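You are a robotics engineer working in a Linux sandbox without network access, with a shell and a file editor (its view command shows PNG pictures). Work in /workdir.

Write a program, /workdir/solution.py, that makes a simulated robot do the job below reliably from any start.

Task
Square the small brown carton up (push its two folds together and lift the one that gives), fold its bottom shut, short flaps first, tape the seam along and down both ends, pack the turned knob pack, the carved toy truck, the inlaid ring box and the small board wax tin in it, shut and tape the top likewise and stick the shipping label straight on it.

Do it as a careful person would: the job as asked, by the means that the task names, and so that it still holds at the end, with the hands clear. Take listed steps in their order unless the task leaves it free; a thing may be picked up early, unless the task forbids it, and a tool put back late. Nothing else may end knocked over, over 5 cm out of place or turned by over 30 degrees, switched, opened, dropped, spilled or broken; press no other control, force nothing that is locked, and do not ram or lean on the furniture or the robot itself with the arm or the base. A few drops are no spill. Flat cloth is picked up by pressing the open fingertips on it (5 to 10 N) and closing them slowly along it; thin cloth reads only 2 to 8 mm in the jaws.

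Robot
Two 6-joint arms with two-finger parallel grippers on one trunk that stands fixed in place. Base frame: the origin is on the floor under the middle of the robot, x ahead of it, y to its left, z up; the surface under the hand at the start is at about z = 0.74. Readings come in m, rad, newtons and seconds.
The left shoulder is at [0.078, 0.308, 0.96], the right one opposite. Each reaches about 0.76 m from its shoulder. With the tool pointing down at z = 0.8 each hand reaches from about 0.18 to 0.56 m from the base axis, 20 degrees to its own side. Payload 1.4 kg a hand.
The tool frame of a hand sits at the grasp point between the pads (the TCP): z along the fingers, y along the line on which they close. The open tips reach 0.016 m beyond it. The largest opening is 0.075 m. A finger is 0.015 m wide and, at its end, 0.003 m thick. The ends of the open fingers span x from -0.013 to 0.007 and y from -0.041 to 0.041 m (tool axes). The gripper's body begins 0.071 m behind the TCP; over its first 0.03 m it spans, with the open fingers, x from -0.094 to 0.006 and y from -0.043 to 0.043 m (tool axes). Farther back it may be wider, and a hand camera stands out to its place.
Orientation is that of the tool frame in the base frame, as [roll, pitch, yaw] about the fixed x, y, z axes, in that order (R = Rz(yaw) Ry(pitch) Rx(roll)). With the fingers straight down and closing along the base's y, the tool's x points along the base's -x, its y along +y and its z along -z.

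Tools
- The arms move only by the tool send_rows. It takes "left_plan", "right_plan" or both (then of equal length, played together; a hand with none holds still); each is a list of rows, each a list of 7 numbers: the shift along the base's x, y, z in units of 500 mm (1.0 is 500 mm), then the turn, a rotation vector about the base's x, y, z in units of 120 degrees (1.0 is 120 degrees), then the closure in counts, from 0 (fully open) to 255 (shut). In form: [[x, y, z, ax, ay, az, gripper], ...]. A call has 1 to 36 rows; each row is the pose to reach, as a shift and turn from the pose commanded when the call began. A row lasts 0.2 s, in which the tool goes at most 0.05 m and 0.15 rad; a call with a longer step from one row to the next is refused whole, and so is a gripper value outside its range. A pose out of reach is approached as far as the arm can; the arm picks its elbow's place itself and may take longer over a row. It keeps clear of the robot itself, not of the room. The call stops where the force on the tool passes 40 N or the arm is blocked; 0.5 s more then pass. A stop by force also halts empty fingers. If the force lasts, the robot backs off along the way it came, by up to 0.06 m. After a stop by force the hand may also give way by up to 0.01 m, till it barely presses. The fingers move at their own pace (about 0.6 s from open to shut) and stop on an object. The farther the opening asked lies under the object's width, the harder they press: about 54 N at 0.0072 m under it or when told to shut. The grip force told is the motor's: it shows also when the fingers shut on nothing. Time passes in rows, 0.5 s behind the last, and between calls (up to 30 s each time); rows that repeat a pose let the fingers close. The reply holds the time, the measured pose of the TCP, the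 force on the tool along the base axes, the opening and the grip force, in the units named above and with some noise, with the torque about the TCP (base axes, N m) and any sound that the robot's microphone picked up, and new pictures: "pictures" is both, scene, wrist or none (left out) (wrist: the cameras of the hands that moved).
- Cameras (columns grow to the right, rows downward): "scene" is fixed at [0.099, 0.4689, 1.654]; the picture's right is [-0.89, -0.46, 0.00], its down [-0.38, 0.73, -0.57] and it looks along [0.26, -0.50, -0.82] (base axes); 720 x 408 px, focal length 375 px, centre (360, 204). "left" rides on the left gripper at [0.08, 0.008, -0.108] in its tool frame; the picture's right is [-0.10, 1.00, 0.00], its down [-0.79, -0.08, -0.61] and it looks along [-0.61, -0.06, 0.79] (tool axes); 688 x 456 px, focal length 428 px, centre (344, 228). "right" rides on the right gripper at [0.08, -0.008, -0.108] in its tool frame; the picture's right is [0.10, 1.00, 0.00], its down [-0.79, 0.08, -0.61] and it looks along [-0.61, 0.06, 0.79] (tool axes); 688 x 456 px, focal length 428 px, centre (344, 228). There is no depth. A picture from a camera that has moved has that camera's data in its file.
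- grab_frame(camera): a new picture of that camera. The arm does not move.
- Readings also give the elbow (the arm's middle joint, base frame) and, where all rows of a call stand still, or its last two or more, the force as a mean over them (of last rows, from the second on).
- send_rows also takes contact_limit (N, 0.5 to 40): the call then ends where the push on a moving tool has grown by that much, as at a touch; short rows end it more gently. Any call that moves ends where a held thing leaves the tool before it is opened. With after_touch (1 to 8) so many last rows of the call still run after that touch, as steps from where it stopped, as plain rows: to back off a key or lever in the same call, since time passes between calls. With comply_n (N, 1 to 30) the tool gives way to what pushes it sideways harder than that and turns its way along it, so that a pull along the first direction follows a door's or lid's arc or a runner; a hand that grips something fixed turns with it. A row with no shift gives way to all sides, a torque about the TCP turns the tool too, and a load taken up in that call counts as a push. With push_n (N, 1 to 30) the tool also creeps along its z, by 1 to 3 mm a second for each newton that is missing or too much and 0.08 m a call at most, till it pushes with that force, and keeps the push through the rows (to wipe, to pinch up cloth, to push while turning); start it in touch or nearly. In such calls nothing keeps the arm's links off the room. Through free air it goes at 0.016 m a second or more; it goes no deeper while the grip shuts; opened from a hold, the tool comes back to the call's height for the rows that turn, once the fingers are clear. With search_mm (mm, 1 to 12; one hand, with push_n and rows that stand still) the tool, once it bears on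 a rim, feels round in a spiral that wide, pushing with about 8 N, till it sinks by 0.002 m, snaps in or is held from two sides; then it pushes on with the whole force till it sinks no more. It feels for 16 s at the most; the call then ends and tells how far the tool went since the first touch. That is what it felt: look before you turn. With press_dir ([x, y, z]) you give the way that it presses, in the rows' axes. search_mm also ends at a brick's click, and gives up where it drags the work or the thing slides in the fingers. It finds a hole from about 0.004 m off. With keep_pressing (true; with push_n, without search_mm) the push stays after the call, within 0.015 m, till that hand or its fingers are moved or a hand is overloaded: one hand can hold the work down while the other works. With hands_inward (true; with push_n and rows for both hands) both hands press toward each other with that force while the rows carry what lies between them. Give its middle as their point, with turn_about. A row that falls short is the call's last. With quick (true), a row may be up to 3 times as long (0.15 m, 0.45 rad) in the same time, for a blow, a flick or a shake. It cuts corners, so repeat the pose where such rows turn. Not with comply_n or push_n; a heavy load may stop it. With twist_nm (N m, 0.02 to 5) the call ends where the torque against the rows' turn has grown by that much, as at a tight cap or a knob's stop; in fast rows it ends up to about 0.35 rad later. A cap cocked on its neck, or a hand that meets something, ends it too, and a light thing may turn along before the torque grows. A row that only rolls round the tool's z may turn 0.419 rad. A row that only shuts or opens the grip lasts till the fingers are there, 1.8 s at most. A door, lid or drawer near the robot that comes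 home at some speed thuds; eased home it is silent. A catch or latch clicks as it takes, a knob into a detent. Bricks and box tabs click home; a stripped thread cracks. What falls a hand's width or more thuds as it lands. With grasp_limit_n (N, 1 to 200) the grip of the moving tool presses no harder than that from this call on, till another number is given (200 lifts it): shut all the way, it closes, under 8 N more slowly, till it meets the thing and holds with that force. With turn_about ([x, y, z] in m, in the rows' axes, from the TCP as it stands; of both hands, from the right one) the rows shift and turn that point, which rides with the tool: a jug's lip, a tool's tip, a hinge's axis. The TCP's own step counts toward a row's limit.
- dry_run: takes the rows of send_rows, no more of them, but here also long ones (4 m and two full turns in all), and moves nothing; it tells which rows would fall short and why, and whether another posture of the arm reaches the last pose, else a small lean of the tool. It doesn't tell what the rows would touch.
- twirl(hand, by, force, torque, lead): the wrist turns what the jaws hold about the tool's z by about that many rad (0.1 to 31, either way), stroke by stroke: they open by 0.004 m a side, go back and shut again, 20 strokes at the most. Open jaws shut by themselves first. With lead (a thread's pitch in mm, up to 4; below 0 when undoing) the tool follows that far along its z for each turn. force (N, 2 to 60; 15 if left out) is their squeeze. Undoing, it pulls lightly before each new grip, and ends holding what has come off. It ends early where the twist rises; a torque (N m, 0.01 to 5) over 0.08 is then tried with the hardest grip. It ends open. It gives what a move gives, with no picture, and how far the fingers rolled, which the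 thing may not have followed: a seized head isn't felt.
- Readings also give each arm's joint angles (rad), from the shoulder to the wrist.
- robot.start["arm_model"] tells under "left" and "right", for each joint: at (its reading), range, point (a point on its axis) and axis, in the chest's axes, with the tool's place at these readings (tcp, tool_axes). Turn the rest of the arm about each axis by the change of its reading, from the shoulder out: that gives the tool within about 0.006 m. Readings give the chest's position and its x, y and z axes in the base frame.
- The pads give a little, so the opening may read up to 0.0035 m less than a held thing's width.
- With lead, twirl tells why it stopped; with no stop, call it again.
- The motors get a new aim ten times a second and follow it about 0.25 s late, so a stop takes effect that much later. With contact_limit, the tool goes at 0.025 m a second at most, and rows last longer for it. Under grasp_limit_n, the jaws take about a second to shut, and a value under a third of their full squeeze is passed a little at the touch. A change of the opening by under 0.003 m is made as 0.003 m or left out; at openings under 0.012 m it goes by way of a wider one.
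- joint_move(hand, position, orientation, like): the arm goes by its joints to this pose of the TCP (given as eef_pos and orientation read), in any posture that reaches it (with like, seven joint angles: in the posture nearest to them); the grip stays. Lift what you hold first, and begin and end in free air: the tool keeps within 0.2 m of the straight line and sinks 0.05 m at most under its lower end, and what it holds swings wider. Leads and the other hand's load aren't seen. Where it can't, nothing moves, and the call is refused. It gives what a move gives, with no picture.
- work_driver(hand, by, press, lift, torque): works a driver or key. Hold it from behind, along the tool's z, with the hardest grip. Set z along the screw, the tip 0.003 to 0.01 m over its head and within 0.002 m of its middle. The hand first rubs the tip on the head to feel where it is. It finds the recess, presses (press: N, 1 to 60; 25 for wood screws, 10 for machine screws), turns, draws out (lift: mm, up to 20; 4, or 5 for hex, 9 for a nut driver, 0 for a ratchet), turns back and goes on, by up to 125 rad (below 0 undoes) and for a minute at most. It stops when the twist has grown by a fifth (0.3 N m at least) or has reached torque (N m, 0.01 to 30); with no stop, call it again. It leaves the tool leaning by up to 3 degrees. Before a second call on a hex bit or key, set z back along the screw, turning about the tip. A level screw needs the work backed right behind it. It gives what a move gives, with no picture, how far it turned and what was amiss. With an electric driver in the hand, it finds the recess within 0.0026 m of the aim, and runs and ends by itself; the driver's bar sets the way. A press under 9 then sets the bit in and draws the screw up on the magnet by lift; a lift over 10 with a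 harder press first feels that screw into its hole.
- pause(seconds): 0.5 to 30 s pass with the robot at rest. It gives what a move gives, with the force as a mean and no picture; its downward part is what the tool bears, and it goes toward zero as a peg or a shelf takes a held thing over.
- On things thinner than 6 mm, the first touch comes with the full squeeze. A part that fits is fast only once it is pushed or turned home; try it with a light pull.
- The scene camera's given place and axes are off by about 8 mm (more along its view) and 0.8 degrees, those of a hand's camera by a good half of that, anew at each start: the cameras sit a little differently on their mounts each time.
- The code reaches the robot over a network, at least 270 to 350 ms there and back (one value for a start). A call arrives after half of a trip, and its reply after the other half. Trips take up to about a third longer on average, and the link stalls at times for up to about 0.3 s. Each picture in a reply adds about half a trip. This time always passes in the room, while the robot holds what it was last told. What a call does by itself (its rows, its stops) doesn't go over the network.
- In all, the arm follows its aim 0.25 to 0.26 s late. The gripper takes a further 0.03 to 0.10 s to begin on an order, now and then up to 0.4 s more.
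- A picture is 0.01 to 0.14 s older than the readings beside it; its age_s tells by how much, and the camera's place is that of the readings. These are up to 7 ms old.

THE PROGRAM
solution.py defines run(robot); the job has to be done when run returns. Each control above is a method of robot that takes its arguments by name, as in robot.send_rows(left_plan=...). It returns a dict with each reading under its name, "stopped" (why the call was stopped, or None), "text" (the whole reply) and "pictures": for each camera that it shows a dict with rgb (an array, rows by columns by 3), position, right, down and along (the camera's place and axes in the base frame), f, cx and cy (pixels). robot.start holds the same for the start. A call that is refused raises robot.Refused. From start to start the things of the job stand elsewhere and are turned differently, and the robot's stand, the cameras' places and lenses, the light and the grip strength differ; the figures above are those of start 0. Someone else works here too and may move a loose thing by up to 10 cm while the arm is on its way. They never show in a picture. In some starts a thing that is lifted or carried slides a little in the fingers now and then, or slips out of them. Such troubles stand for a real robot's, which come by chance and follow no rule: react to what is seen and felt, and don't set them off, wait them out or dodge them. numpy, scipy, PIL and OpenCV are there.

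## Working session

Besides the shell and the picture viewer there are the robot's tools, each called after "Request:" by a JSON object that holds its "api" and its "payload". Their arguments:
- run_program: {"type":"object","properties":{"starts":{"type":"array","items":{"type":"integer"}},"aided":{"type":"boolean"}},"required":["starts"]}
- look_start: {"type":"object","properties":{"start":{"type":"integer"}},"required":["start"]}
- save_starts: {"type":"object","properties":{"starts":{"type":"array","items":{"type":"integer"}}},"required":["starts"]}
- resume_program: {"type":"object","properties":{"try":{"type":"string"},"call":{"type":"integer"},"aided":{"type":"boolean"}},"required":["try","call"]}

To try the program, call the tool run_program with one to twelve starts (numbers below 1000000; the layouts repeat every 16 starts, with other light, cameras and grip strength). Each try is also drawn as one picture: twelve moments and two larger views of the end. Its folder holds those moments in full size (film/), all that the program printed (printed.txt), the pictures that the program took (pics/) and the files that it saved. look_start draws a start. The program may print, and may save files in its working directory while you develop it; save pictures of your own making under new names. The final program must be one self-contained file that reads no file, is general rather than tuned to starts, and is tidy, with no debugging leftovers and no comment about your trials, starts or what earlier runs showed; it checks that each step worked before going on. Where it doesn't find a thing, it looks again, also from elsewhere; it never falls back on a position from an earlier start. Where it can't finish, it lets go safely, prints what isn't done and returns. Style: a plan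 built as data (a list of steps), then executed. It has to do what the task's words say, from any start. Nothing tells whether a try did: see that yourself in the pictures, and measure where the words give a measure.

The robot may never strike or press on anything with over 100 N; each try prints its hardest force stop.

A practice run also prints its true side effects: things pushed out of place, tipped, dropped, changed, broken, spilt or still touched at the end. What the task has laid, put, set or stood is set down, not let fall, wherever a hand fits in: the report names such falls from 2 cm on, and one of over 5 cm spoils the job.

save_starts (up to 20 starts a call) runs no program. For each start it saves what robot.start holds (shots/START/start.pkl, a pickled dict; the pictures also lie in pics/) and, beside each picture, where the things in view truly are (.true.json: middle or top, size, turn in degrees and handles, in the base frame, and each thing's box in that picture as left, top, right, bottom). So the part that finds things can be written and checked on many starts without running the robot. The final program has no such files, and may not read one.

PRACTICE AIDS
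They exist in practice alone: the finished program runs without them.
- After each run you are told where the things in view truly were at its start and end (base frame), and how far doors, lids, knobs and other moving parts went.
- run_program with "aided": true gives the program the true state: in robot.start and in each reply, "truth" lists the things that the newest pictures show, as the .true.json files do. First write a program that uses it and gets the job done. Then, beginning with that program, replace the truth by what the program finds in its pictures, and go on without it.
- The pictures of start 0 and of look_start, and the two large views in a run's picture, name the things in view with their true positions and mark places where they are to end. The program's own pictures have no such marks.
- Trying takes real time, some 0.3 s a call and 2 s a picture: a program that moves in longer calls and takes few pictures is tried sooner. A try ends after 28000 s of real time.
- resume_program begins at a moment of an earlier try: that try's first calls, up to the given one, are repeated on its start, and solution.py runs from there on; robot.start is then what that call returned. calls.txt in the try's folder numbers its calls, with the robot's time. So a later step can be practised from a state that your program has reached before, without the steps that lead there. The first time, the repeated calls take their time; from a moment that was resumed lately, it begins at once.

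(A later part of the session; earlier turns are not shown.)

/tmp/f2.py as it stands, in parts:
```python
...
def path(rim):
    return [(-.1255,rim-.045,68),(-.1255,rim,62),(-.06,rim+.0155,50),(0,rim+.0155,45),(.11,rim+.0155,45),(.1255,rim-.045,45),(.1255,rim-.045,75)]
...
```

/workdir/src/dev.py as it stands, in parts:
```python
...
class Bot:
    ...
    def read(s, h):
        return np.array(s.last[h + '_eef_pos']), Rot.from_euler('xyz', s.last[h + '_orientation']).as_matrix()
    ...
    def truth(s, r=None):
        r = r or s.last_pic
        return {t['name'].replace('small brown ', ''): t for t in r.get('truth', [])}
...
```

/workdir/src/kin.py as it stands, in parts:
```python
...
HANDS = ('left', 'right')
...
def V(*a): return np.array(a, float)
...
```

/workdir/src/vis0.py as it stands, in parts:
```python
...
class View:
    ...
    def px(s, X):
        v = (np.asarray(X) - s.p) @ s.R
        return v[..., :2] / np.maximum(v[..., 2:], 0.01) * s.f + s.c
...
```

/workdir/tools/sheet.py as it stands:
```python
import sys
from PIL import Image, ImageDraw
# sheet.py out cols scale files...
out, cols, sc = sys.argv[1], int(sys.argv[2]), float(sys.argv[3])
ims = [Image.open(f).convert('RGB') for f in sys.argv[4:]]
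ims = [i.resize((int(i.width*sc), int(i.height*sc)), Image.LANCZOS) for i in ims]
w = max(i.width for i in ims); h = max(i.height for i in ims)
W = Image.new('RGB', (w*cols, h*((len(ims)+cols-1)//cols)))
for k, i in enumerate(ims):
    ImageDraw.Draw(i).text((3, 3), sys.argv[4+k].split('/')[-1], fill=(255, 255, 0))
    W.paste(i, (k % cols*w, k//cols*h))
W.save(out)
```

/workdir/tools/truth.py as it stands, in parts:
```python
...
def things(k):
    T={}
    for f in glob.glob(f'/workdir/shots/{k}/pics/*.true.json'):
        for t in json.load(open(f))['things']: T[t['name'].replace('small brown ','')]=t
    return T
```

```bash
cd /workdir; python3 tools/sheet.py pics/a.png 3 0.8 shots/{0,3,6,9,10,13}/pics/000_right.png shots/{1,5,12}/pics/000_left.png; ls shots/0/pics; cat shots/0/pics/000_scene.true.json | head -c 1500; for k in $(seq 0 15); do python3 -c "
import json;j=json.load(open('shots/$k/pics/000_scene.json'));print($k,[round(x,2) for x in j['position']],[round(x,2) for x in j['along']],round(j['f']))"; done
```

```text
000_left.json
000_left.png
000_left.true.json
000_right.json
000_right.png
000_right.true.json
000_scene.json
000_scene.png
000_scene.true.json
{"time_s": 0.0, "things": [{"name": "small brown carton", "centre": [0.506, -0.221, 0.742], "size": [0.22, 0.101, 0.004], "yaw": -89.0, "tilt": 0, "foot_top_z": [0.74, 0.743]}, {"name": "turned knob pack", "centre": [0.447, 0.208, 0.758], "size": [0.08, 0.048, 0.036], "yaw": -175.0, "tilt": 0, "foot_top_z": [0.74, 0.776], "box": [264, 262, 302, 281]}, {"name": "small brown carton inside", "top": [0.461, -0.222, 0.818], "size": [0.208, 0.138], "yaw": -89.0}, {"name": "carved toy truck", "centre": [0.492, 0.017, 0.759], "size": [0.092, 0.044, 0.038], "yaw": 97.0, "tilt": 0, "foot_top_z": [0.74, 0.778],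 "box": [296, 202, 321, 232]}, {"name": "inlaid ring box", "centre": [0.363, -0.055, 0.759], "size": [0.052, 0.052, 0.038], "yaw": -13.0, "tilt": 0, "foot_top_z": [0.74, 0.778], "box": [347, 201, 373, 229]}, {"name": "small board wax tin", "centre": [0.323, 0.085, 0.755], "size": [0.056, 0.056, 0.03], "yaw": -37.0, "tilt": 0, "foot_top_z": [0.74, 0.77], "box": [338, 249, 359, 272]}, {"name": "shipping label", "centre": [0.594, 0.043, 0.815], "size": [0.076, 0.114, 0.0], "yaw": -102.0, "tilt": 0, "foot_top_z": [0.814, 0.816], "box": [246, 179, 294, 218]}, {"name": "small brown carton left bottom flap", "centre": [0.42, -0.188, 0.748], "handles": [[0.391, -0.212, 0.749]], "moves": "turns", "axis": [0.02, -1.0, 0.03], "pivot": [0.458, -0.187, 0.748], "now": 0.0, "shut_open": [90.0, 0.0], "box": [342, 158, 384, 200]}, {"name": "small brown carton front bottom flap", "centre": [0.417, 0 [0.1, 0.47, 1.65] [0.26, -0.5, -0.82] 375
1 [0.11, 0.2, 1.8] [0.19, -0.33, -0.93] 425
2 [0.29, 0.19, 1.82] [0.15, -0.3, -0.94] 444
3 [0.08, -0.01, 1.85] [0.21, -0.01, -0.98] 518
4 [0.27, 0.16, 1.83] [0.23, -0.31, -0.92] 461
5 [0.21, -0.35, 1.77] [0.23, 0.13, -0.96] 551
6 [0.27, 0.27, 1.87] [0.13, -0.35, -0.93] 472
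7 [0.33, -0.26, 1.8] [0.2, 0.13, -0.97] 550
8 [0.32, -0.41, 1.77] [0.22, 0.23, -0.95] 560
9 [0.3, -0.16, 1.77] [0.16, 0.1, -0.98] 507
10 [0.17, -0.66, 1.38] [0.37, 0.66, -0.65] 560
11 [0.13, -0.0, 1.89] [0.23, 0.0, -0.97] 443
12 [-0.23, 0.67, 1.89] [0.43, -0.53, -0.74] 560
13 [0.14, 0.08, 1.81] [0.29, -0.01, -0.96] 525
14 [0.06, -0.06, 1.78] [0.3, 0.05, -0.95] 538
15 [0.12, 0.38, 2.07] [0.22, -0.32, -0.92] 519
```

View /workdir/pics/a.png

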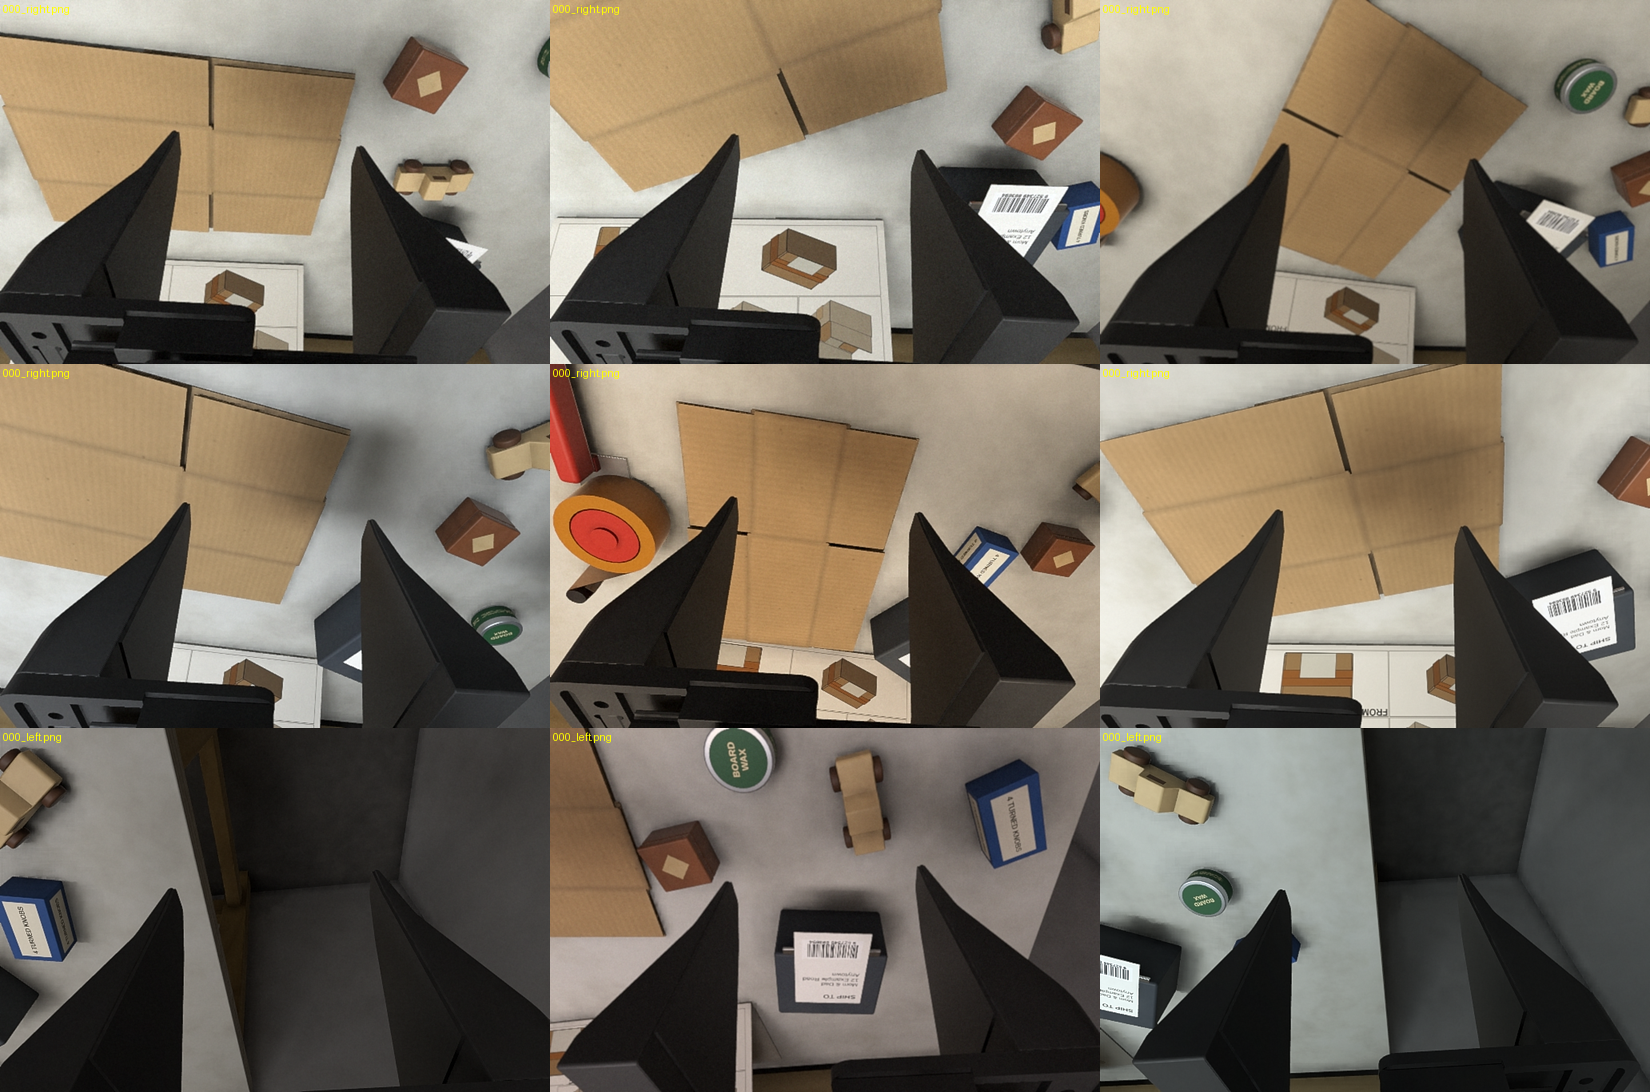

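```bash
cd /workdir; cat > /tmp/a.py <<'E'
import sys;sys.path.insert(0,'tools');import truth
exec(open('src/kin.py').read());exec(open('src/vis0.py').read())
S=[pickle.load(open(f'shots/{k}/start.pkl','rb')) for k in range(16)]
print(S[0].keys()); print(S[0]['pictures']['left'].keys())
print({n:(t.get('size'),t.get('handles')) for k in range(16) for n,t in truth.things(k).items() if 'carton ' not in n})
print([truth.things(k)['carton']['centre'][2] for k in range(16) if 'carton' in truth.things(k)])
for k in (0,3,9):
    s=S[k]
    for h in HANDS:
        v=View(s['pictures'][h]);R=Rot.from_euler('xyz',s[h+'_orientation']).as_matrix()
        print(k,h,np.round(R.T@(v.p-s[h+'_eef_pos']),4),np.round(R.T@v.R[:,2],3),v.f,np.round(s['chest position'],3))
for h in HANDS:
    o=[]
    for k in range(16):
        s=S[k];v=View(s['pictures'][h]);R=Rot.from_euler('xyz',s[h+'_orientation']).as_matrix();g=v.rgb.max(2).astype('f')
        row=[]
        for y in(-0.039,0.039):
            u=v.px(s[h+'_eef_pos']+R@V(0.007,y,0.016));x0,y0=u.astype(int);w=g[y0-35:y0+45,x0-35:x0+35]
            bg=np.median(w[:10]);m=w<0.4*bg
            n,lab=cv2.connectedComponents(m.astype('uint8'));l=np.bincount(lab[-1][lab[-1]>0]).argmax() if m[-1].any() else -1
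            ys,xs=np.nonzero(lab==l)
            if bg<100 or not len(ys) or ys.min()==0: row+=[np.nan]*2;continue
            t=ys.min();row+=[xs[ys<t+4].mean()+x0-35-u[0],t-0.5+y0-35-u[1]]
        o.append(row)
    o=np.array(o);print(h,np.round(np.nanmedian(o,0),1),np.round(np.nanstd(o,0),1),np.isfinite(o).sum(0));print(np.round(o).T)
E
python3 /tmp/a.py; python3 tools/sheet.py pics/a.png 2 1.25 shots/{3,10,12,14}/pics/000_scene.png
```

```text
dict_keys(['stopped', 'text', 'time_s', 'left_eef_pos', 'left_orientation', 'left_wrist_force', 'left_wrist_torque', 'left_finger_gap', 'left_grip_force', 'left_joint angles', 'left_elbow', 'right_eef_pos', 'right_orientation', 'right_wrist_force', 'right_wrist_torque', 'right_finger_gap', 'right_grip_force', 'right_joint angles', 'right_elbow', 'chest position', 'chest axes', 'pictures', 'arm_model'])
dict_keys(['position', 'right', 'down', 'along', 'f', 'cx', 'cy', 'age_s', 'rgb'])
{'carton': ([0.22, 0.101, 0.004], None), 'turned knob pack': ([0.08, 0.048, 0.036], None), 'carved toy truck': ([0.092, 0.044, 0.038], None), 'inlaid ring box': ([0.052, 0.052, 0.038], None), 'small board wax tin': ([0.056, 0.056, 0.03], None), 'shipping label': ([0.076, 0.114, 0.0], None), 'label feeder': ([0.12, 0.118, 0.075], None), 'red tape gun': ([0.307, 0.125, 0.058], [[0.343, -0.538, 0.769]])}
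[0.742, 0.742, 0.742, 0.742, 0.742, 0.742, 0.742, 0.742, 0.742, 0.742]
0 left [ 0.0797  0.0073 -0.1076] [-0.607 -0.06   0.792] 428.3 [-0.    0.    0.96]
0 right [ 0.0788 -0.0079 -0.1082] [-0.608  0.059  0.792] 428.3 [-0.    0.    0.96]
3 left [ 0.0795  0.0075 -0.1072] [-0.61  -0.061  0.79 ] 428.3 [-0.    0.    0.96]
3 right [ 0.0785 -0.0065 -0.1082] [-0.609  0.058  0.791] 428.3 [-0.    0.    0.96]
9 left [ 0.0797  0.0077 -0.1074] [-0.61 -0.06  0.79] 428.3 [-0.    0.    0.96]
9 right [ 0.0783 -0.0073 -0.1083] [-0.609  0.06   0.791] 428.3 [-0.    0.    0.96]
left [-5.9  6.1  3.5  6.3] [8.6 9.2 9.9 5.1] [12 12  4  4]
[[-18. -12.  -7.   6.  nan  -3.  nan -21.   5.  -6.  -6.  nan   0.  nan
    7. -10.]
 [ -6.  18.   6. -12.  nan   8.  nan  -8.   9.  -4.  -2.  nan  15.  nan
   12.   6.]
 [ nan  nan  nan  nan  nan   6.  nan  nan  nan  nan   1.  nan  nan  nan
   24.  -0.]
 [ nan  nan  nan  nan  nan   6.  nan  nan  nan  nan  -2.  nan  nan  nan
   12.   6.]]
right [-5.4  0.9  2.3  0.2] [8.9 9.8 7.7 9. ] [16 16 14 14]
[[-10.  14.  -8.   6.  12.  -6.   1.  -1.  -5.   6.  -4.  -6. -13.  -7.
  -21.  -8.]
 [  2.  -1. -11.   8. -10. -14.  12.   2.  -6.  15.  -0.  -6.   5.  20.
    5. -12.]
 [-11.  -1.  10.   6.  14.   6.   9.  -9.  -6.   6.  -2.   6.  -8.  -6.
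   nan  nan]
 [  1.  -2.  -7.   8. -10. -10.  12.   1.  -4.  16.  -0.  -4.   3.  21.
   nan  nan]]
```

View /workdir/pics/a.png

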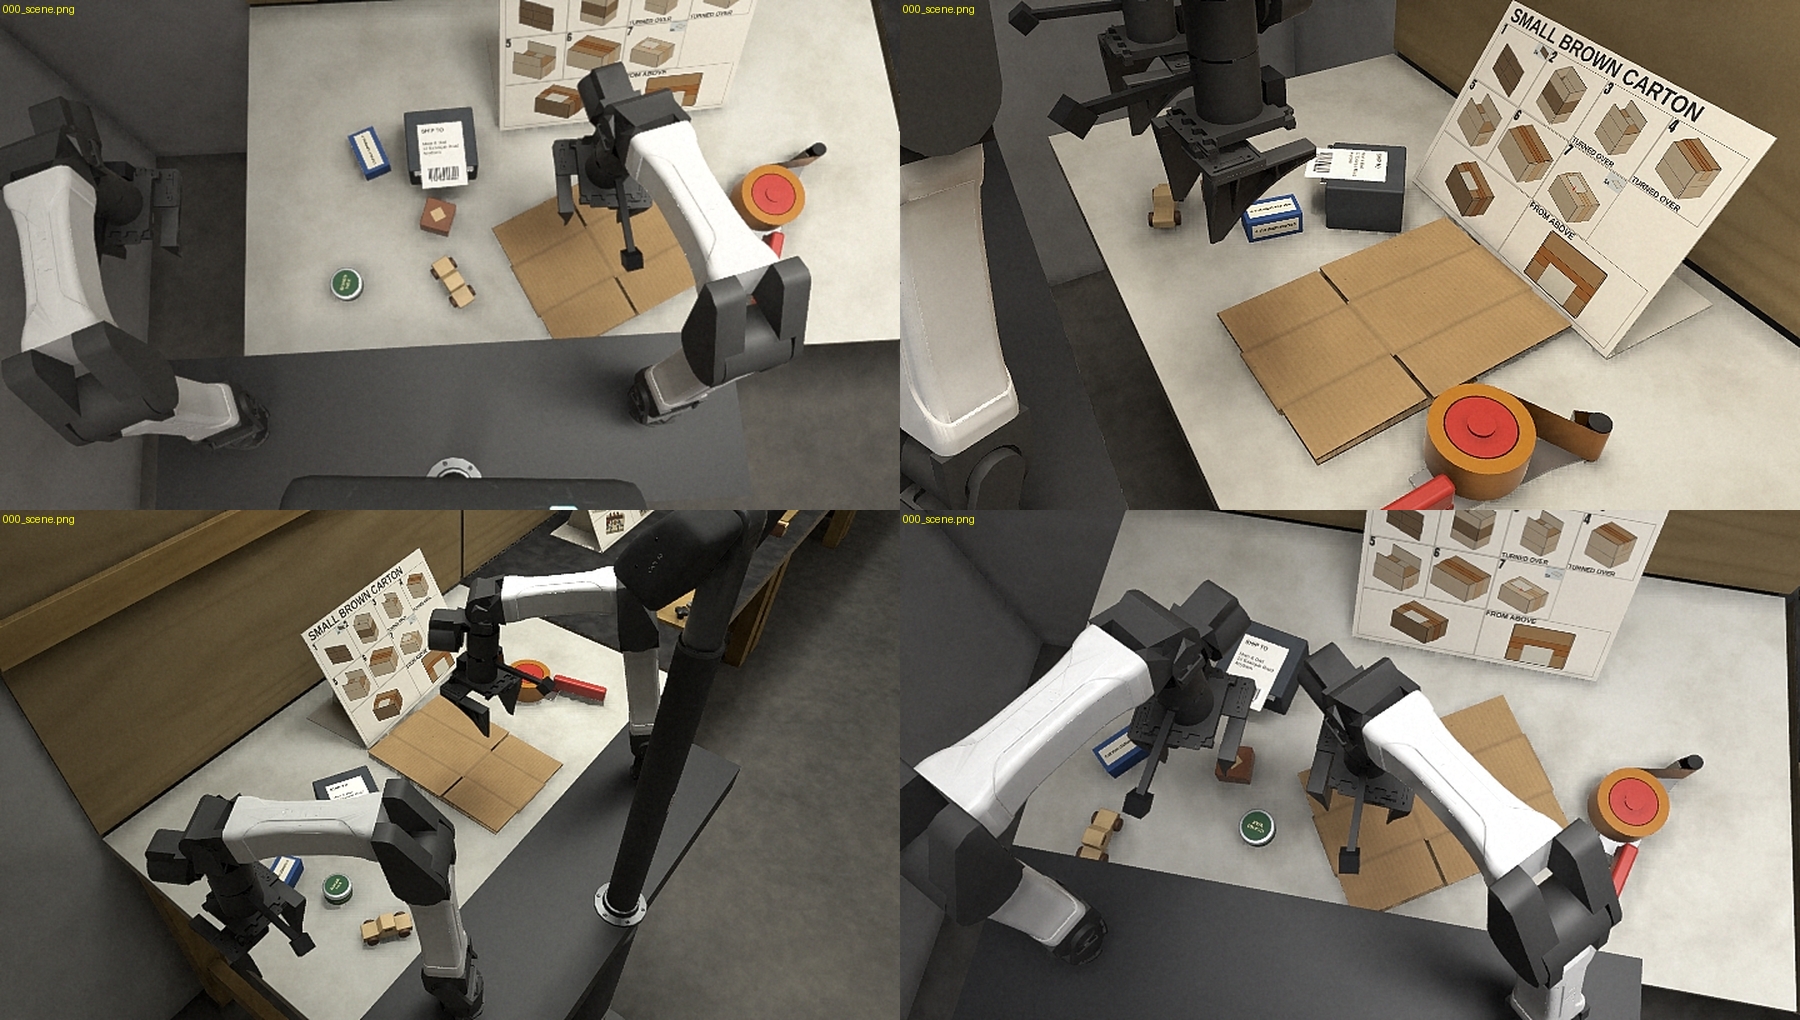

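```bash
cd /workdir; cat > /tmp/a.py <<'E'
import sys;sys.path.insert(0,'tools');import truth
exec(open('src/kin.py').read());exec(open('src/vis0.py').read())
ims=[]
for k in range(16):
    s=pickle.load(open(f'shots/{k}/start.pkl','rb'))
    for c in('scene','right'):
        f=cv2.GaussianBlur(s['pictures'][c]['rgb'].astype('float32'),(0,0),0.8)+2
        b=f[...,2];m=(b>np.percentile(b,85))&(f.max(2)<250);w=np.median(f[m],0);f/=w
        if c=='scene':print(k,np.round(w),end=' ')
        else:print(np.round(w))
        a=np.log(f[...,0]/f[...,1]);bb=np.log(f[...,2]/f[...,1]);m=f.max(2)>0.22
        H=np.histogram2d(bb[m],a[m],bins=(200,260),range=((-1.5,1.0),(-1.3,1.95)))[0]
        if k in(0,2,3,5,10,12):
            im=cv2.applyColorMap(np.clip(np.log1p(H)*55,0,255).astype('uint8'),cv2.COLORMAP_TURBO);im=cv2.resize(im,None,fx=1.7,fy=1.7)
            for x in np.arange(-1,2,.5):cv2.line(im,(int((x+1.3)*136),0),(int((x+1.3)*136),400),(90,90,90))
            for y in np.arange(-1,1,.5):cv2.line(im,(0,int((y+1.5)*136)),(500,int((y+1.5)*136)),(90,90,90))
            cv2.putText(im,f'{k}{c}',(5,20),0,.6,(255,255,255));ims.append(im)
cv2.imwrite('pics/a.png',np.vstack([np.hstack(ims[i:i+4]) for i in(0,4,8)]))
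E
python3 /tmp/a.py
```

```text
0 [215. 206. 194.] [210. 207. 196.]
1 [175. 176. 175.] [223. 221. 221.]
2 [231. 230. 221.] [221. 219. 210.]
3 [231. 225. 209.] [222. 221. 211.]
4 [217. 208. 188.] [211. 209. 197.]
5 [188. 182. 182.] [241. 226. 214.]
6 [188. 186. 171.] [207. 199. 182.]
7 [173. 170. 158.] [205. 198. 181.]
8 [206. 209. 201.] [225. 224. 217.]
9 [213. 209. 205.] [197. 198. 195.]
10 [224. 215. 196.] [208. 191. 167.]
11 [199. 176. 151.] [173. 166. 148.]
12 [189. 187. 173.] [236. 228. 205.]
13 [238. 231. 217.] [220. 218. 206.]
14 [229. 226. 215.] [183. 176. 166.]
15 [200. 195. 175.] [187. 184. 166.]
```

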